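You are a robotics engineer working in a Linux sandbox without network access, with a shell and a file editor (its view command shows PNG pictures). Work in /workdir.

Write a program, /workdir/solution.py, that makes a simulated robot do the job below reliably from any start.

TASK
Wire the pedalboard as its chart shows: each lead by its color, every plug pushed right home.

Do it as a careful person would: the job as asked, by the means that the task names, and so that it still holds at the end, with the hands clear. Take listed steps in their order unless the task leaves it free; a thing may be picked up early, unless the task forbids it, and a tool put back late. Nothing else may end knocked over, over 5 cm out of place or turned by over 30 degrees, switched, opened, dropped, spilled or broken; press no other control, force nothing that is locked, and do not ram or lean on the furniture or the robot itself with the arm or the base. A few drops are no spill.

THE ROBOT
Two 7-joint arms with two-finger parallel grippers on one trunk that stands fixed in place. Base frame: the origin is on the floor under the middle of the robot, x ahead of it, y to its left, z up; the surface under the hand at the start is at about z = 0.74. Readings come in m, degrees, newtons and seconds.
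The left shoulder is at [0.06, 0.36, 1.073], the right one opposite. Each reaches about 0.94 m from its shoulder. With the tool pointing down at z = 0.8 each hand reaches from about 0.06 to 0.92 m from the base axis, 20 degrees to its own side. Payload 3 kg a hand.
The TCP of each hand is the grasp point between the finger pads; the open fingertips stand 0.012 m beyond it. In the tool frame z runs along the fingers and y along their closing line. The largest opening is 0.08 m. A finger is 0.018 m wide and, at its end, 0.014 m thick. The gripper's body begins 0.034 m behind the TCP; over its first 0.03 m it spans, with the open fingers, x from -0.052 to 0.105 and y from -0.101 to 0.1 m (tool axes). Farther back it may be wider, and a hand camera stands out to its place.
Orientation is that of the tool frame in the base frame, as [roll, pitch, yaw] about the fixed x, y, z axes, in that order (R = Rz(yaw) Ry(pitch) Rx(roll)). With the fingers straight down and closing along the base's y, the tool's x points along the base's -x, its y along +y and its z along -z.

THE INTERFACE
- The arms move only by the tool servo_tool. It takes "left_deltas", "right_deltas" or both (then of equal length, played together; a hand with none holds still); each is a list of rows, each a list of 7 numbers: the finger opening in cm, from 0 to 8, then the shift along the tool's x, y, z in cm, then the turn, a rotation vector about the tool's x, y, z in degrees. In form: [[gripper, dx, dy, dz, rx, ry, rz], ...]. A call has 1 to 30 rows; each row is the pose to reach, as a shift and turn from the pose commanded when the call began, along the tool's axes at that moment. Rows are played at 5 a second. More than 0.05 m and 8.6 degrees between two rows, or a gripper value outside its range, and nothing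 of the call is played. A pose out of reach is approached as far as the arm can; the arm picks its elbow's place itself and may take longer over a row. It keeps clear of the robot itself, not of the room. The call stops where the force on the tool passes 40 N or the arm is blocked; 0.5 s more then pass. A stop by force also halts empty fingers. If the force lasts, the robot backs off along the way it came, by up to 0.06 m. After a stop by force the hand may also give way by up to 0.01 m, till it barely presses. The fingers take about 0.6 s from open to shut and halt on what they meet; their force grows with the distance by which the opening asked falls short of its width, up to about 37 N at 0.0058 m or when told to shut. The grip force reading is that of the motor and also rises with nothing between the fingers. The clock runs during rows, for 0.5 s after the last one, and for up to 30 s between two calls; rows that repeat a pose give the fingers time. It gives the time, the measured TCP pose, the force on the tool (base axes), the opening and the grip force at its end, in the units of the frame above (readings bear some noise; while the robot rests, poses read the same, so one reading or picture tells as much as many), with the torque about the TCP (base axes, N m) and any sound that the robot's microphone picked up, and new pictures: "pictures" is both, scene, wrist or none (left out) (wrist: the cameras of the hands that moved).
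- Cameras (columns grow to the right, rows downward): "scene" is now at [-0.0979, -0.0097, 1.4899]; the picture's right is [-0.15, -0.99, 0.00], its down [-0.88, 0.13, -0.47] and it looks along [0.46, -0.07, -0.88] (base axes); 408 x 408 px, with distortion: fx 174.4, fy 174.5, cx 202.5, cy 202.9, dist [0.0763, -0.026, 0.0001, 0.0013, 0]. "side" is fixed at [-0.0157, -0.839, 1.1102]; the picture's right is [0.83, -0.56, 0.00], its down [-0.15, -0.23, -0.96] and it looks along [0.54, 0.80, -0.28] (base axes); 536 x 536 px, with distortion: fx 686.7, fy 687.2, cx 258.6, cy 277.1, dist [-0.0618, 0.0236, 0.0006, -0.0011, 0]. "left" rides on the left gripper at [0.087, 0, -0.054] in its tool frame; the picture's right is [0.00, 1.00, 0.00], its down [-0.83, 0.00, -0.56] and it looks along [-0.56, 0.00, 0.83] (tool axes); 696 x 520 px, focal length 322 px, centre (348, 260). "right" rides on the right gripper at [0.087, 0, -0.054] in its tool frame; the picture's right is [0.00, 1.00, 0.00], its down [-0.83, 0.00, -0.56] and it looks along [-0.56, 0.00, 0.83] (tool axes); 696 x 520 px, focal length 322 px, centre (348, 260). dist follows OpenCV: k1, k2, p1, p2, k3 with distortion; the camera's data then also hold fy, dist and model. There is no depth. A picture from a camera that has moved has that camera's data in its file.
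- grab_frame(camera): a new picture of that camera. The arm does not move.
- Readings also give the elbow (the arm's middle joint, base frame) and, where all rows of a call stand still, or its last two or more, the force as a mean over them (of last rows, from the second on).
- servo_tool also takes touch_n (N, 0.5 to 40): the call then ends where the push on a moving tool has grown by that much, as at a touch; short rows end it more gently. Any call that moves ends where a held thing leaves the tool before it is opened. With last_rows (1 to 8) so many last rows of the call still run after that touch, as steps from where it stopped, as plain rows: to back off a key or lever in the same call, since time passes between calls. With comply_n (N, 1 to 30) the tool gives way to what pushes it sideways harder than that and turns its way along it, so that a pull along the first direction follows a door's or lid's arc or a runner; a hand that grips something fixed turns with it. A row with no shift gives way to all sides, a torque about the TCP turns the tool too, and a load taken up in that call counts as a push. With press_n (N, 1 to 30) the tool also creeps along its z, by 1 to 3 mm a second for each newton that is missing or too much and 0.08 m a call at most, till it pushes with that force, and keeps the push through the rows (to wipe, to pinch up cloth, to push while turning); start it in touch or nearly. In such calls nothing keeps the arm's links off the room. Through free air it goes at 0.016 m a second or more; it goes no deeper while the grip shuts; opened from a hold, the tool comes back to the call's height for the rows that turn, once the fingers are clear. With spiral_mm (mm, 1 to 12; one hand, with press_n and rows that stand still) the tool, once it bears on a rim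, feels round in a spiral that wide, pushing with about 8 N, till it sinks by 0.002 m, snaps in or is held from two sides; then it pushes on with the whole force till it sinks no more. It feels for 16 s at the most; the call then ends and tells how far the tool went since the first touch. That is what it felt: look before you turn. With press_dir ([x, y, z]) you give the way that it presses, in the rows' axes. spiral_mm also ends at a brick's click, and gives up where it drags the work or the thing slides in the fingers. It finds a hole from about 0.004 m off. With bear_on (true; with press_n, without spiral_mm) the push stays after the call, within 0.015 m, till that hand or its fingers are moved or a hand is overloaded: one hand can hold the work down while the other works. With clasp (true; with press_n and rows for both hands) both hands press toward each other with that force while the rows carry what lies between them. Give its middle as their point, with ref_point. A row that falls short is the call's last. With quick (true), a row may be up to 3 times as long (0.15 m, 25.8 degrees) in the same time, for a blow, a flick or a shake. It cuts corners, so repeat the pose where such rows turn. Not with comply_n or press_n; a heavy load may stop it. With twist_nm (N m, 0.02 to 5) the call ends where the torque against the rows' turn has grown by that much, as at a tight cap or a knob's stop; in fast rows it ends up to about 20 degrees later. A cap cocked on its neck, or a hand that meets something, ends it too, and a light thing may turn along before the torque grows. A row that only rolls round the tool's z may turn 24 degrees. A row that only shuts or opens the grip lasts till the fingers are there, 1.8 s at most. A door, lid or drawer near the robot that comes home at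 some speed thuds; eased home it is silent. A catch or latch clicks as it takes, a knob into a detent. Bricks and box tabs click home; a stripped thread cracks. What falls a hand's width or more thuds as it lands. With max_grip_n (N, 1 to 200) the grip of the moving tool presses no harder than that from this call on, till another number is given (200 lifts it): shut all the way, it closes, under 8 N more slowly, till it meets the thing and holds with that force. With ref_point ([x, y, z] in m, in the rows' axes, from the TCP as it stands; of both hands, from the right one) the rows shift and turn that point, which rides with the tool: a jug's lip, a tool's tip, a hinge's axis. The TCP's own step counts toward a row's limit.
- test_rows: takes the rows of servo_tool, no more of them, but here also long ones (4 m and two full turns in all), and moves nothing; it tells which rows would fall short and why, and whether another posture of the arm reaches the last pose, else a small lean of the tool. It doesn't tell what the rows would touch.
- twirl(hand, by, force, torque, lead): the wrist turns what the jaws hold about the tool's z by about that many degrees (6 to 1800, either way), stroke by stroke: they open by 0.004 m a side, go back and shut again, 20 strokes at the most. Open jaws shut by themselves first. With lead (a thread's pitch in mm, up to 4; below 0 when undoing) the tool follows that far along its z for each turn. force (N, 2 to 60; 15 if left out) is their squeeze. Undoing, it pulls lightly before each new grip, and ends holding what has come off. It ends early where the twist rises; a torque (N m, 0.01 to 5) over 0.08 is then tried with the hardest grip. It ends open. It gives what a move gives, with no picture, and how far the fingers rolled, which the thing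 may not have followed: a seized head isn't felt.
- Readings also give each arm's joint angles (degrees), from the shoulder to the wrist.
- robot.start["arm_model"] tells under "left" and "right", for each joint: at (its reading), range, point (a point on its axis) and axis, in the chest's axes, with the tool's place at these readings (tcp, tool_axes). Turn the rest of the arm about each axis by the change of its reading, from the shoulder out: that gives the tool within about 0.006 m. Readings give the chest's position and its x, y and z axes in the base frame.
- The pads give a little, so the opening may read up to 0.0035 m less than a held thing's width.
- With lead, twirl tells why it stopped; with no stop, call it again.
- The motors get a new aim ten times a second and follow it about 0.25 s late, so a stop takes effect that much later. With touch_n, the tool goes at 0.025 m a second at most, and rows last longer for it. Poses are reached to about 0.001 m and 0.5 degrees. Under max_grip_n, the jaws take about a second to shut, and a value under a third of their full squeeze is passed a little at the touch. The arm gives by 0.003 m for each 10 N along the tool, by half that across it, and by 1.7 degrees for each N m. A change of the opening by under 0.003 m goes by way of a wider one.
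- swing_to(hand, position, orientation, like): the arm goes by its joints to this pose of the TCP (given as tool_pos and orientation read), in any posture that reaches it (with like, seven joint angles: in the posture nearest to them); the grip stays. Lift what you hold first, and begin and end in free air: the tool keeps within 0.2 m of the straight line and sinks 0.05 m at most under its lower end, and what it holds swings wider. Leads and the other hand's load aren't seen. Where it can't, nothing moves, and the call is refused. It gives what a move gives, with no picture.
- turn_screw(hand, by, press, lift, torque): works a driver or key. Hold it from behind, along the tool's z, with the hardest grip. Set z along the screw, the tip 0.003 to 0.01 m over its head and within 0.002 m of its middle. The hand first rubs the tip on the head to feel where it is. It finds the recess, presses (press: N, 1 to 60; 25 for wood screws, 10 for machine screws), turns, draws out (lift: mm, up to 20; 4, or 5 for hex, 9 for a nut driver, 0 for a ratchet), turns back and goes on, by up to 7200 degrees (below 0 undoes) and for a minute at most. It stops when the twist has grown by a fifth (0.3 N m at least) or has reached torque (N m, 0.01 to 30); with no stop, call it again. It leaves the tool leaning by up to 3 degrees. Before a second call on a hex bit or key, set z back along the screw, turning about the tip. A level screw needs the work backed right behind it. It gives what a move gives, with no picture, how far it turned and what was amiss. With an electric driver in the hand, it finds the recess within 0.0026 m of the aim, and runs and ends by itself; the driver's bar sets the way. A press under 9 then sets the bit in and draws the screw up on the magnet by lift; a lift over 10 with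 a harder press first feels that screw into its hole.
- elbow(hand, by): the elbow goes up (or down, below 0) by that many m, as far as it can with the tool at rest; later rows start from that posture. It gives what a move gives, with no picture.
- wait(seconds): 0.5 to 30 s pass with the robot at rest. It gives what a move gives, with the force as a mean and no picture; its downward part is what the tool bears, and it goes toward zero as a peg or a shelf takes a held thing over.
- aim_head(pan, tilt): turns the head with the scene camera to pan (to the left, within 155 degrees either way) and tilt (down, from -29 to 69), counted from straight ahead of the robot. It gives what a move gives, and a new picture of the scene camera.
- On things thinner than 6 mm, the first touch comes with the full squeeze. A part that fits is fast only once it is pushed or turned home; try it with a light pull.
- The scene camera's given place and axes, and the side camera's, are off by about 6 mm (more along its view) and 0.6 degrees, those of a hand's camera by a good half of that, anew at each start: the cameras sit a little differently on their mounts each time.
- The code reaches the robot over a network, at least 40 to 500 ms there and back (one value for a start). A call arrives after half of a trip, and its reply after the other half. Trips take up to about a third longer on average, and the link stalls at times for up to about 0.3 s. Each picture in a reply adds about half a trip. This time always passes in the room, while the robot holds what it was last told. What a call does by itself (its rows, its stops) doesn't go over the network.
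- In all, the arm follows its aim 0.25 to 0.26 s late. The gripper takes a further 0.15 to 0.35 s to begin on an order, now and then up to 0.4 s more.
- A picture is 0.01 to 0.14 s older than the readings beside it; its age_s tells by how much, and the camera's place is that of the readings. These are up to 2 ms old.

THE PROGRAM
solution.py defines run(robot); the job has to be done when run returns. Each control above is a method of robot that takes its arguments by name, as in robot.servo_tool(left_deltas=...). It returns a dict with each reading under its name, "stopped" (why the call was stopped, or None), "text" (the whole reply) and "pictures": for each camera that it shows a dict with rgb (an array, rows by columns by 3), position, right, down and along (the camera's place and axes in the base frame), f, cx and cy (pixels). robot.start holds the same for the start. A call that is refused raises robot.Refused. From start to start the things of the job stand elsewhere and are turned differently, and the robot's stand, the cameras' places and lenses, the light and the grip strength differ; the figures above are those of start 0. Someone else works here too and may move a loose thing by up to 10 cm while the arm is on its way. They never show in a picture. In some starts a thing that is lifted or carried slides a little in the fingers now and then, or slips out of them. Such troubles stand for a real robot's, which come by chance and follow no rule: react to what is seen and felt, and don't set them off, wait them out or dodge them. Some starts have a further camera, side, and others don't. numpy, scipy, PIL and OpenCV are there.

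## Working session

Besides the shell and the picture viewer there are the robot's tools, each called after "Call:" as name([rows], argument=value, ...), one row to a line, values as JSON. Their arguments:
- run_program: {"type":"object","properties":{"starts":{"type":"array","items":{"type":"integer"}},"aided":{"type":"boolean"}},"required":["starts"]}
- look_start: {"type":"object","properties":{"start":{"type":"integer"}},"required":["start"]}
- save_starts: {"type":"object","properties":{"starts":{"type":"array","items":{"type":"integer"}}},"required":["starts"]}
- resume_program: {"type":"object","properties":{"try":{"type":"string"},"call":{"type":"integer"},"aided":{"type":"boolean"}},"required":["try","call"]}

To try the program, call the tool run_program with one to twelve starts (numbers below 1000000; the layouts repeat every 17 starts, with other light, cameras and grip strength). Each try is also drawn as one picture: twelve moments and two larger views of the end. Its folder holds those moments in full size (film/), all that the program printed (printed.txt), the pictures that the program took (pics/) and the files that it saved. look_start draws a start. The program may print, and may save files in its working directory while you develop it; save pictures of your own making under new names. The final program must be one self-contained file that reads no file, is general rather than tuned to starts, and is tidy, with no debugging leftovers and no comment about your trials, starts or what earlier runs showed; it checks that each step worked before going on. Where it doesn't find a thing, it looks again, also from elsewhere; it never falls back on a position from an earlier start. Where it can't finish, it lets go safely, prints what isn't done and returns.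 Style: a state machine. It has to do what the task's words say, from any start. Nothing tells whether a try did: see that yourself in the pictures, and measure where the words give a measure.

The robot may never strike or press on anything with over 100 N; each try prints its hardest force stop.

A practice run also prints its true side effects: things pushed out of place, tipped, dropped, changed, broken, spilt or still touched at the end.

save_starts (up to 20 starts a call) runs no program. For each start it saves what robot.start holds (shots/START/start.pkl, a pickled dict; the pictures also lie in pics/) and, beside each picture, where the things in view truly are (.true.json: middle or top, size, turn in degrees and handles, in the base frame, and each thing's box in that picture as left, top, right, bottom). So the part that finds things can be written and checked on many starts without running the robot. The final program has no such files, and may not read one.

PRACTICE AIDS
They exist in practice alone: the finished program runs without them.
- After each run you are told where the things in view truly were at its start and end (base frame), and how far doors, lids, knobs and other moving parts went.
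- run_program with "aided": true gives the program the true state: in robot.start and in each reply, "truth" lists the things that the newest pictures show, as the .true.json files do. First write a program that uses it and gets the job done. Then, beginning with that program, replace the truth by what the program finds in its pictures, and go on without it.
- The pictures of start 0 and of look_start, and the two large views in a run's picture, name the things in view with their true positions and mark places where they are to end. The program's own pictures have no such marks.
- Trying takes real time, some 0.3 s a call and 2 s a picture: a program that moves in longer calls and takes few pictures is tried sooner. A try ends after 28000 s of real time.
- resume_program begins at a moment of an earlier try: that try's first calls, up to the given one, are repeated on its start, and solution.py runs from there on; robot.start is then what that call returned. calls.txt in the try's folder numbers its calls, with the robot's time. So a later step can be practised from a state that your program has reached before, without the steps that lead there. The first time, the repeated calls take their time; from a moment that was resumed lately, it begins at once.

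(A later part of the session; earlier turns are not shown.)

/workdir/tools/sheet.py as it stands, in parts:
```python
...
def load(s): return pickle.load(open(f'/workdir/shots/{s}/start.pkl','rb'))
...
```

View /workdir/view/a.png

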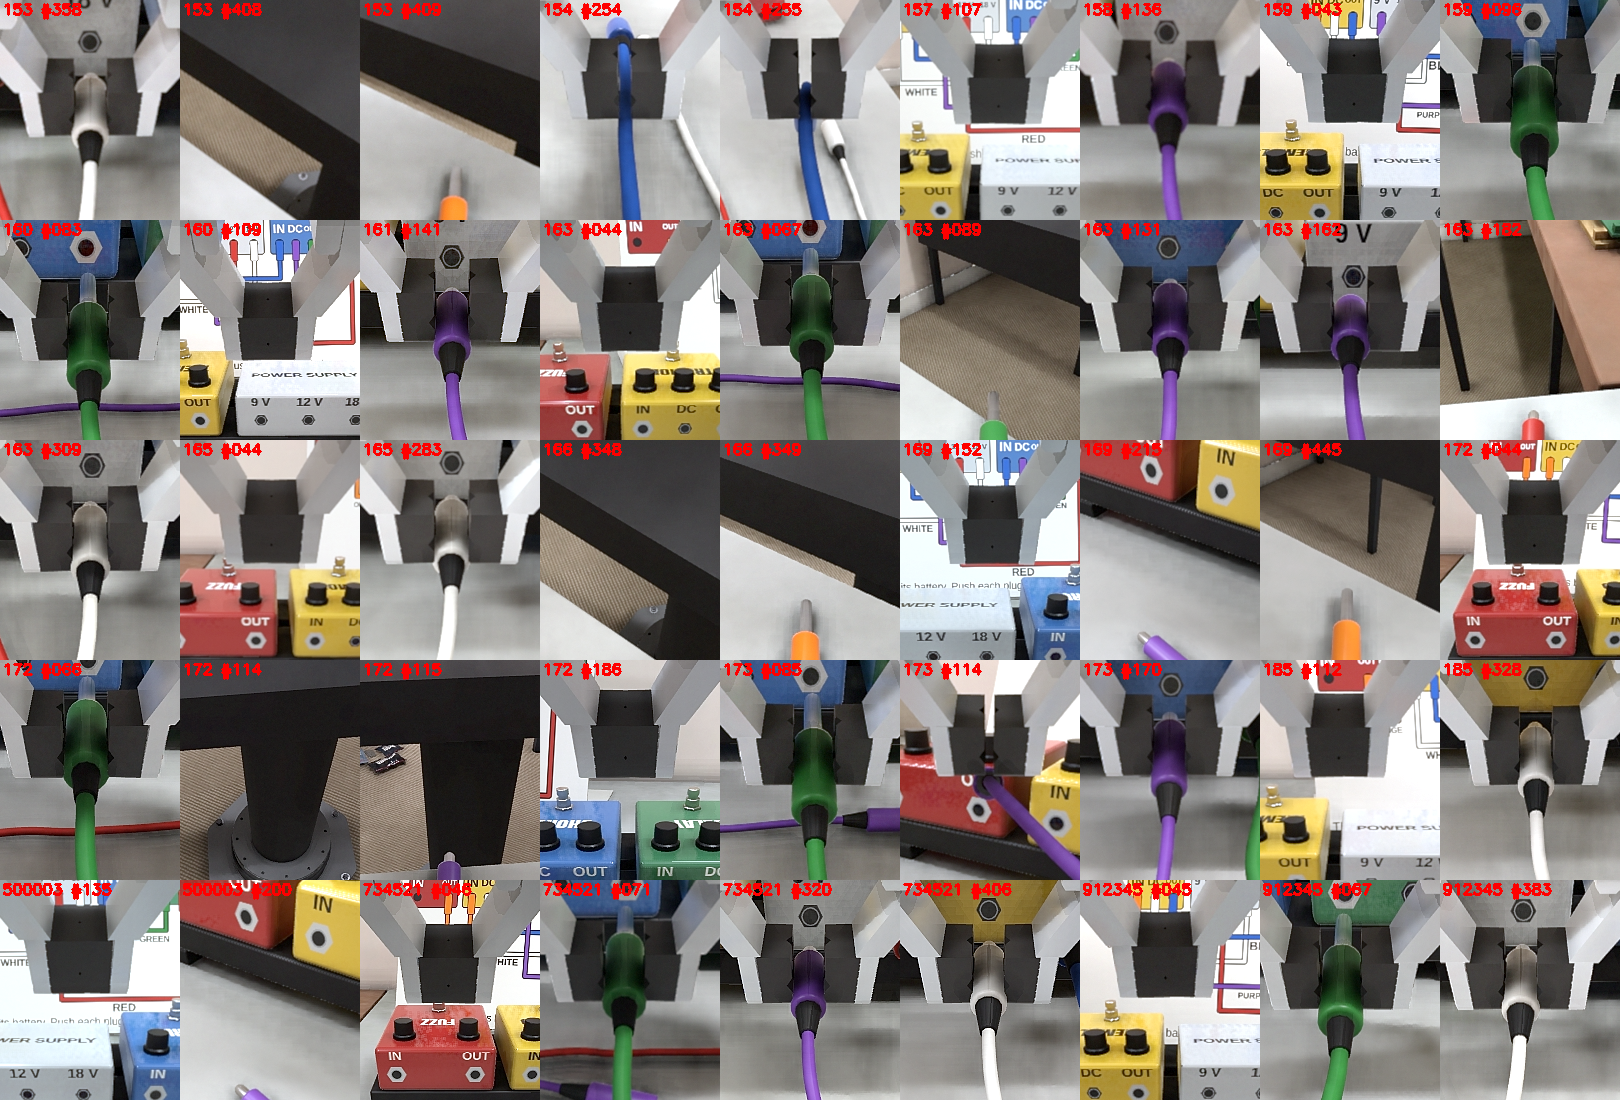

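View /workdir/view/b.png

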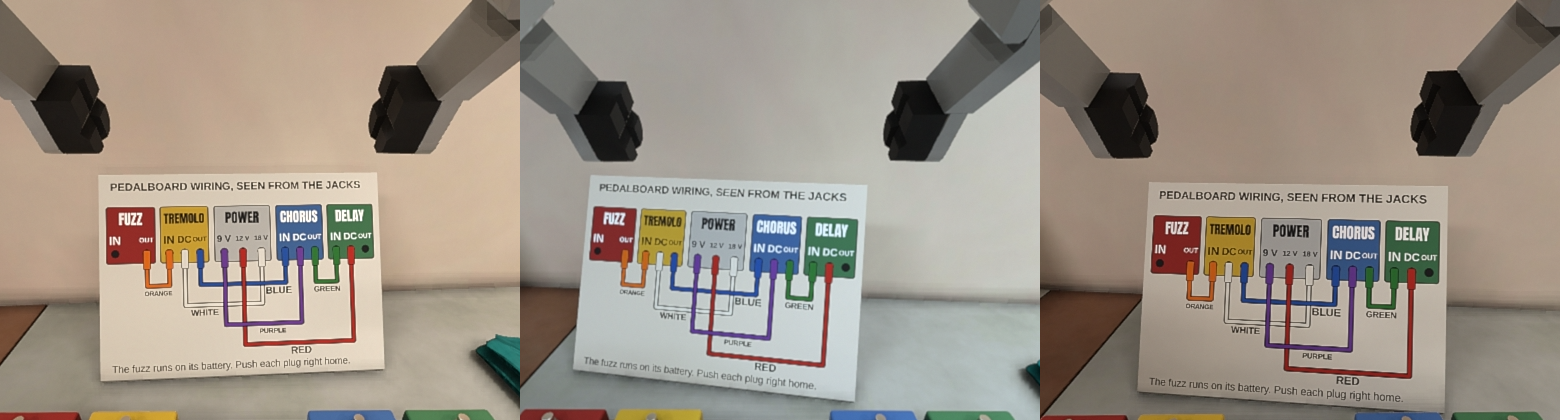

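```bash
cd /workdir && grep -n '"rake"' src/n_grasps.py; python3 - <<'EOF'
import glob,cv2,numpy as np,json,re
hits=[(157,107),(159,43),(160,109),(163,44),(165,44),(169,152),(172,44),(172,186),(185,112),(500003,135),(734521,46),(912345,45)]
out=[]
for s,n in hits:
    d=glob.glob('/workdir/runs/04[12]_start%d'%s)[0]
    f=glob.glob(d+'/pics/%03d_*.png'%n)[0]; hand=f.split('_')[-1]
    fs=sorted(glob.glob(d+'/pics/*_'+hand)); i=fs.index(f)
    print(s,[(g.split('/')[-1][:3],np.round(json.load(open(g[:-3]+'json'))['position'],2).tolist()) for g in fs[i-2:i+1]])
    for g in fs[i-1:i+1]:
        im=cv2.imread(g)[::-1,::-1].astype(np.float32)
        im=np.clip(255*(im/np.percentile(im.reshape(-1,3),75,axis=0)/1.25)**.8,0,255).astype(np.uint8)
        im=cv2.resize(im,None,fx=.38,fy=.38,interpolation=cv2.INTER_AREA); cv2.putText(im,'%d #%s'%(s,g.split('/')[-1][:3]),(2,190),0,0.5,(0,0,255),2); out.append(im)
cv2.imwrite('/workdir/view/a.png',np.vstack([np.hstack(out[k:k+6]) for k in range(0,len(out),6)]))
EOF
```

```text
48:    """Where the fingers go down: round a plug's "body", its "cable" or a "seated" plug, or shut, to "rake".
187:                    options.append(Grasp("rake", self.plug, point, pose, 0.0, behind, 0.0, cost))
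157 [('096', [0.48, 0.1, 1.07]), ('100', [0.57, -0.03, 0.96]), ('107', [0.42, -0.03, 0.9])]
159 [('031', [0.44, -0.2, 1.07]), ('035', [0.51, 0.05, 0.96]), ('043', [0.36, 0.04, 0.9])]
160 [('098', [0.45, -0.14, 1.07]), ('102', [0.54, 0.07, 0.96]), ('109', [0.39, 0.08, 0.9])]
163 [('031', [0.5, 0.31, 1.07]), ('035', [0.58, 0.29, 0.96]), ('044', [0.43, 0.29, 0.9])]
165 [('031', [0.45, 0.18, 1.07]), ('035', [0.52, 0.19, 0.96]), ('044', [0.37, 0.18, 0.9])]
169 [('142', [0.51, -0.2, 1.07]), ('146', [0.62, -0.06, 0.96]), ('152', [0.47, -0.05, 0.9])]
172 [('031', [0.49, 0.19, 1.07]), ('035', [0.57, 0.23, 0.96]), ('044', [0.42, 0.22, 0.9])]
172 [('174', [0.51, -0.17, 1.07]), ('177', [0.59, -0.16, 0.96]), ('186', [0.49, -0.16, 0.9])]
185 [('099', [0.4, -0.14, 1.07]), ('102', [0.51, 0.1, 0.96]), ('112', [0.36, 0.1, 0.9])]
500003 [('121', [0.51, -0.2, 1.07]), ('125', [0.62, -0.06, 0.96]), ('135', [0.47, -0.05, 0.9])]
734521 [('031', [0.49, 0.19, 1.07]), ('035', [0.57, 0.23, 0.96]), ('046', [0.42, 0.22, 0.9])]
912345 [('032', [0.44, -0.2, 1.07]), ('036', [0.51, 0.05, 0.96]), ('045', [0.36, 0.04, 0.9])]
```

View /workdir/view/a.png

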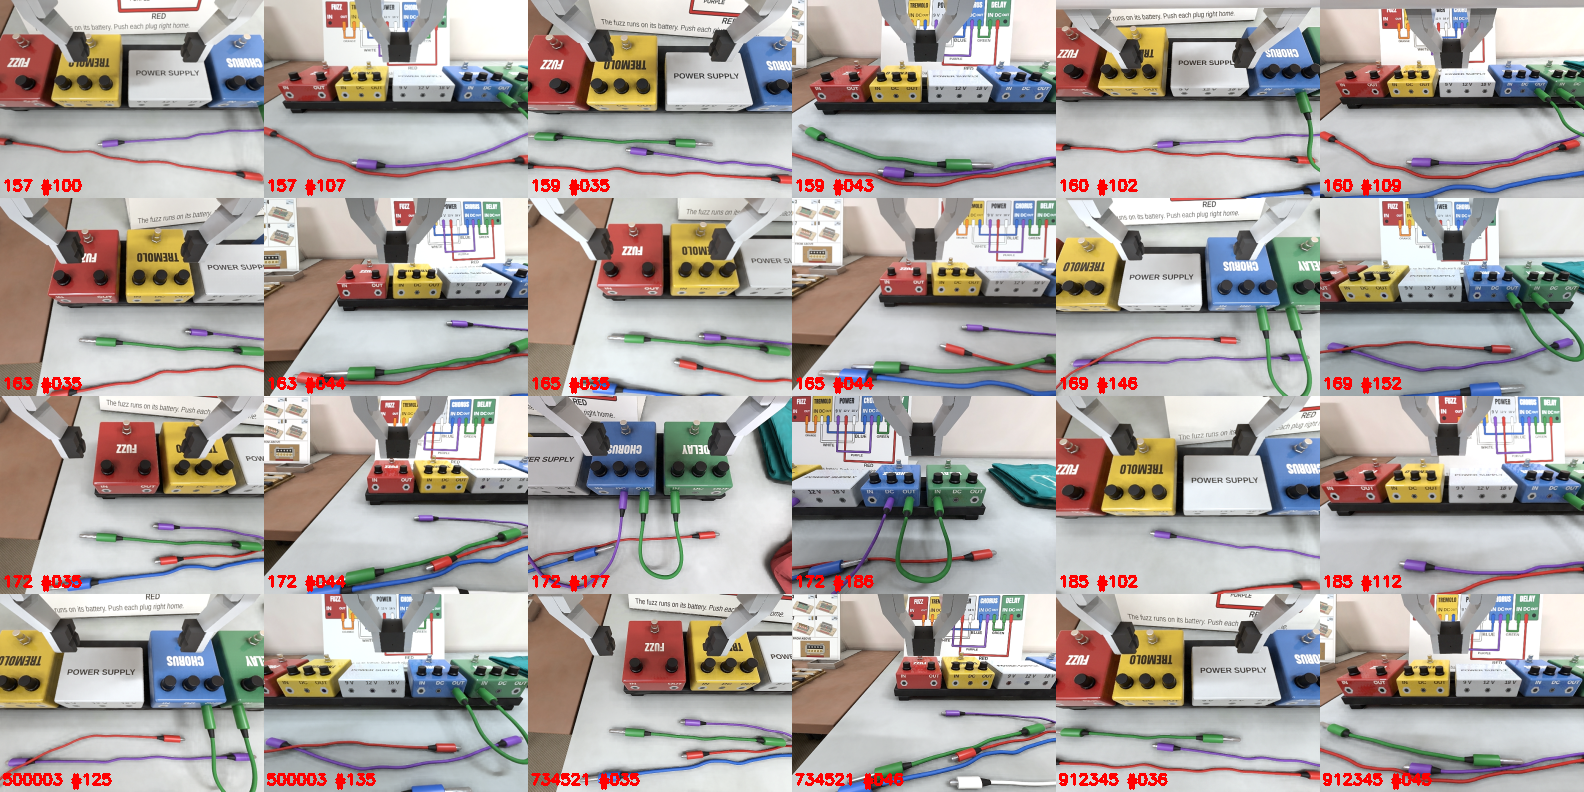

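```bash
cd /workdir && cmp solution.py runs/041_start153/solution.py && cmp solution.py runs/042_start150/solution.py && echo same; sed -n 1,30p solution.py; grep -n -i "dev(\|#DEV\|pickle\|open(\|imread\|np.load\|debug\|TODO\|trial\|truth\|sleep" solution.py; grep -c "print(" solution.py; grep -n "^ *#" solution.py | grep -v -- "-----" | cut -c1-170
```

```text
same
"""Wire a pedalboard as its chart shows.

A state machine calibrates the hand cameras on the jacks, reads the chart, and then, plug by
plug, looks at the table, picks a plug up, measures how it sits in the fingers and pushes it
home. Lengths are in metres and angles in degrees.
"""
import collections
import functools
import itertools
from dataclasses import dataclass, replace

import cv2
import numpy as np
from scipy import ndimage
from scipy.optimize import least_squares
from scipy.spatial.distance import cdist
from scipy.spatial.transform import Rotation

HANDS = ("left", "right")
UP = np.array([0.0, 0.0, 1.0])
TABLE_Z = 0.74


# ---------------------------------------------------------------- the things of the job

@dataclass(frozen=True)
class PlugShape:
    """A plug along its axis: a black cone at the cable, a coloured body, a metal pin.

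    `play` is how far it may seem to stand out of its jack when it is home.
4
49:# The board's frame has its origin at the middle jack, x into the pedals and y to the left.
485:        # Each entry: the place along the axis, sideways, and ahead as the camera sees it; the outward way.
887:# The least bend of the elbow for reaching, and for pushing a plug in.
1112:# Half the depth, half the width and the place along the tool's z of the gripper's bevelled ends.
1297:# How a cable shoves its free end about: the least share of its length that it spans, the most that it sways,
1298:# and how readily it straightens while it pushes. A thick cable may spring straight or buckle; a thin one is limp.
1699:# Poses over the board: x, y (for the left hand), z, yaw and tilt.
```

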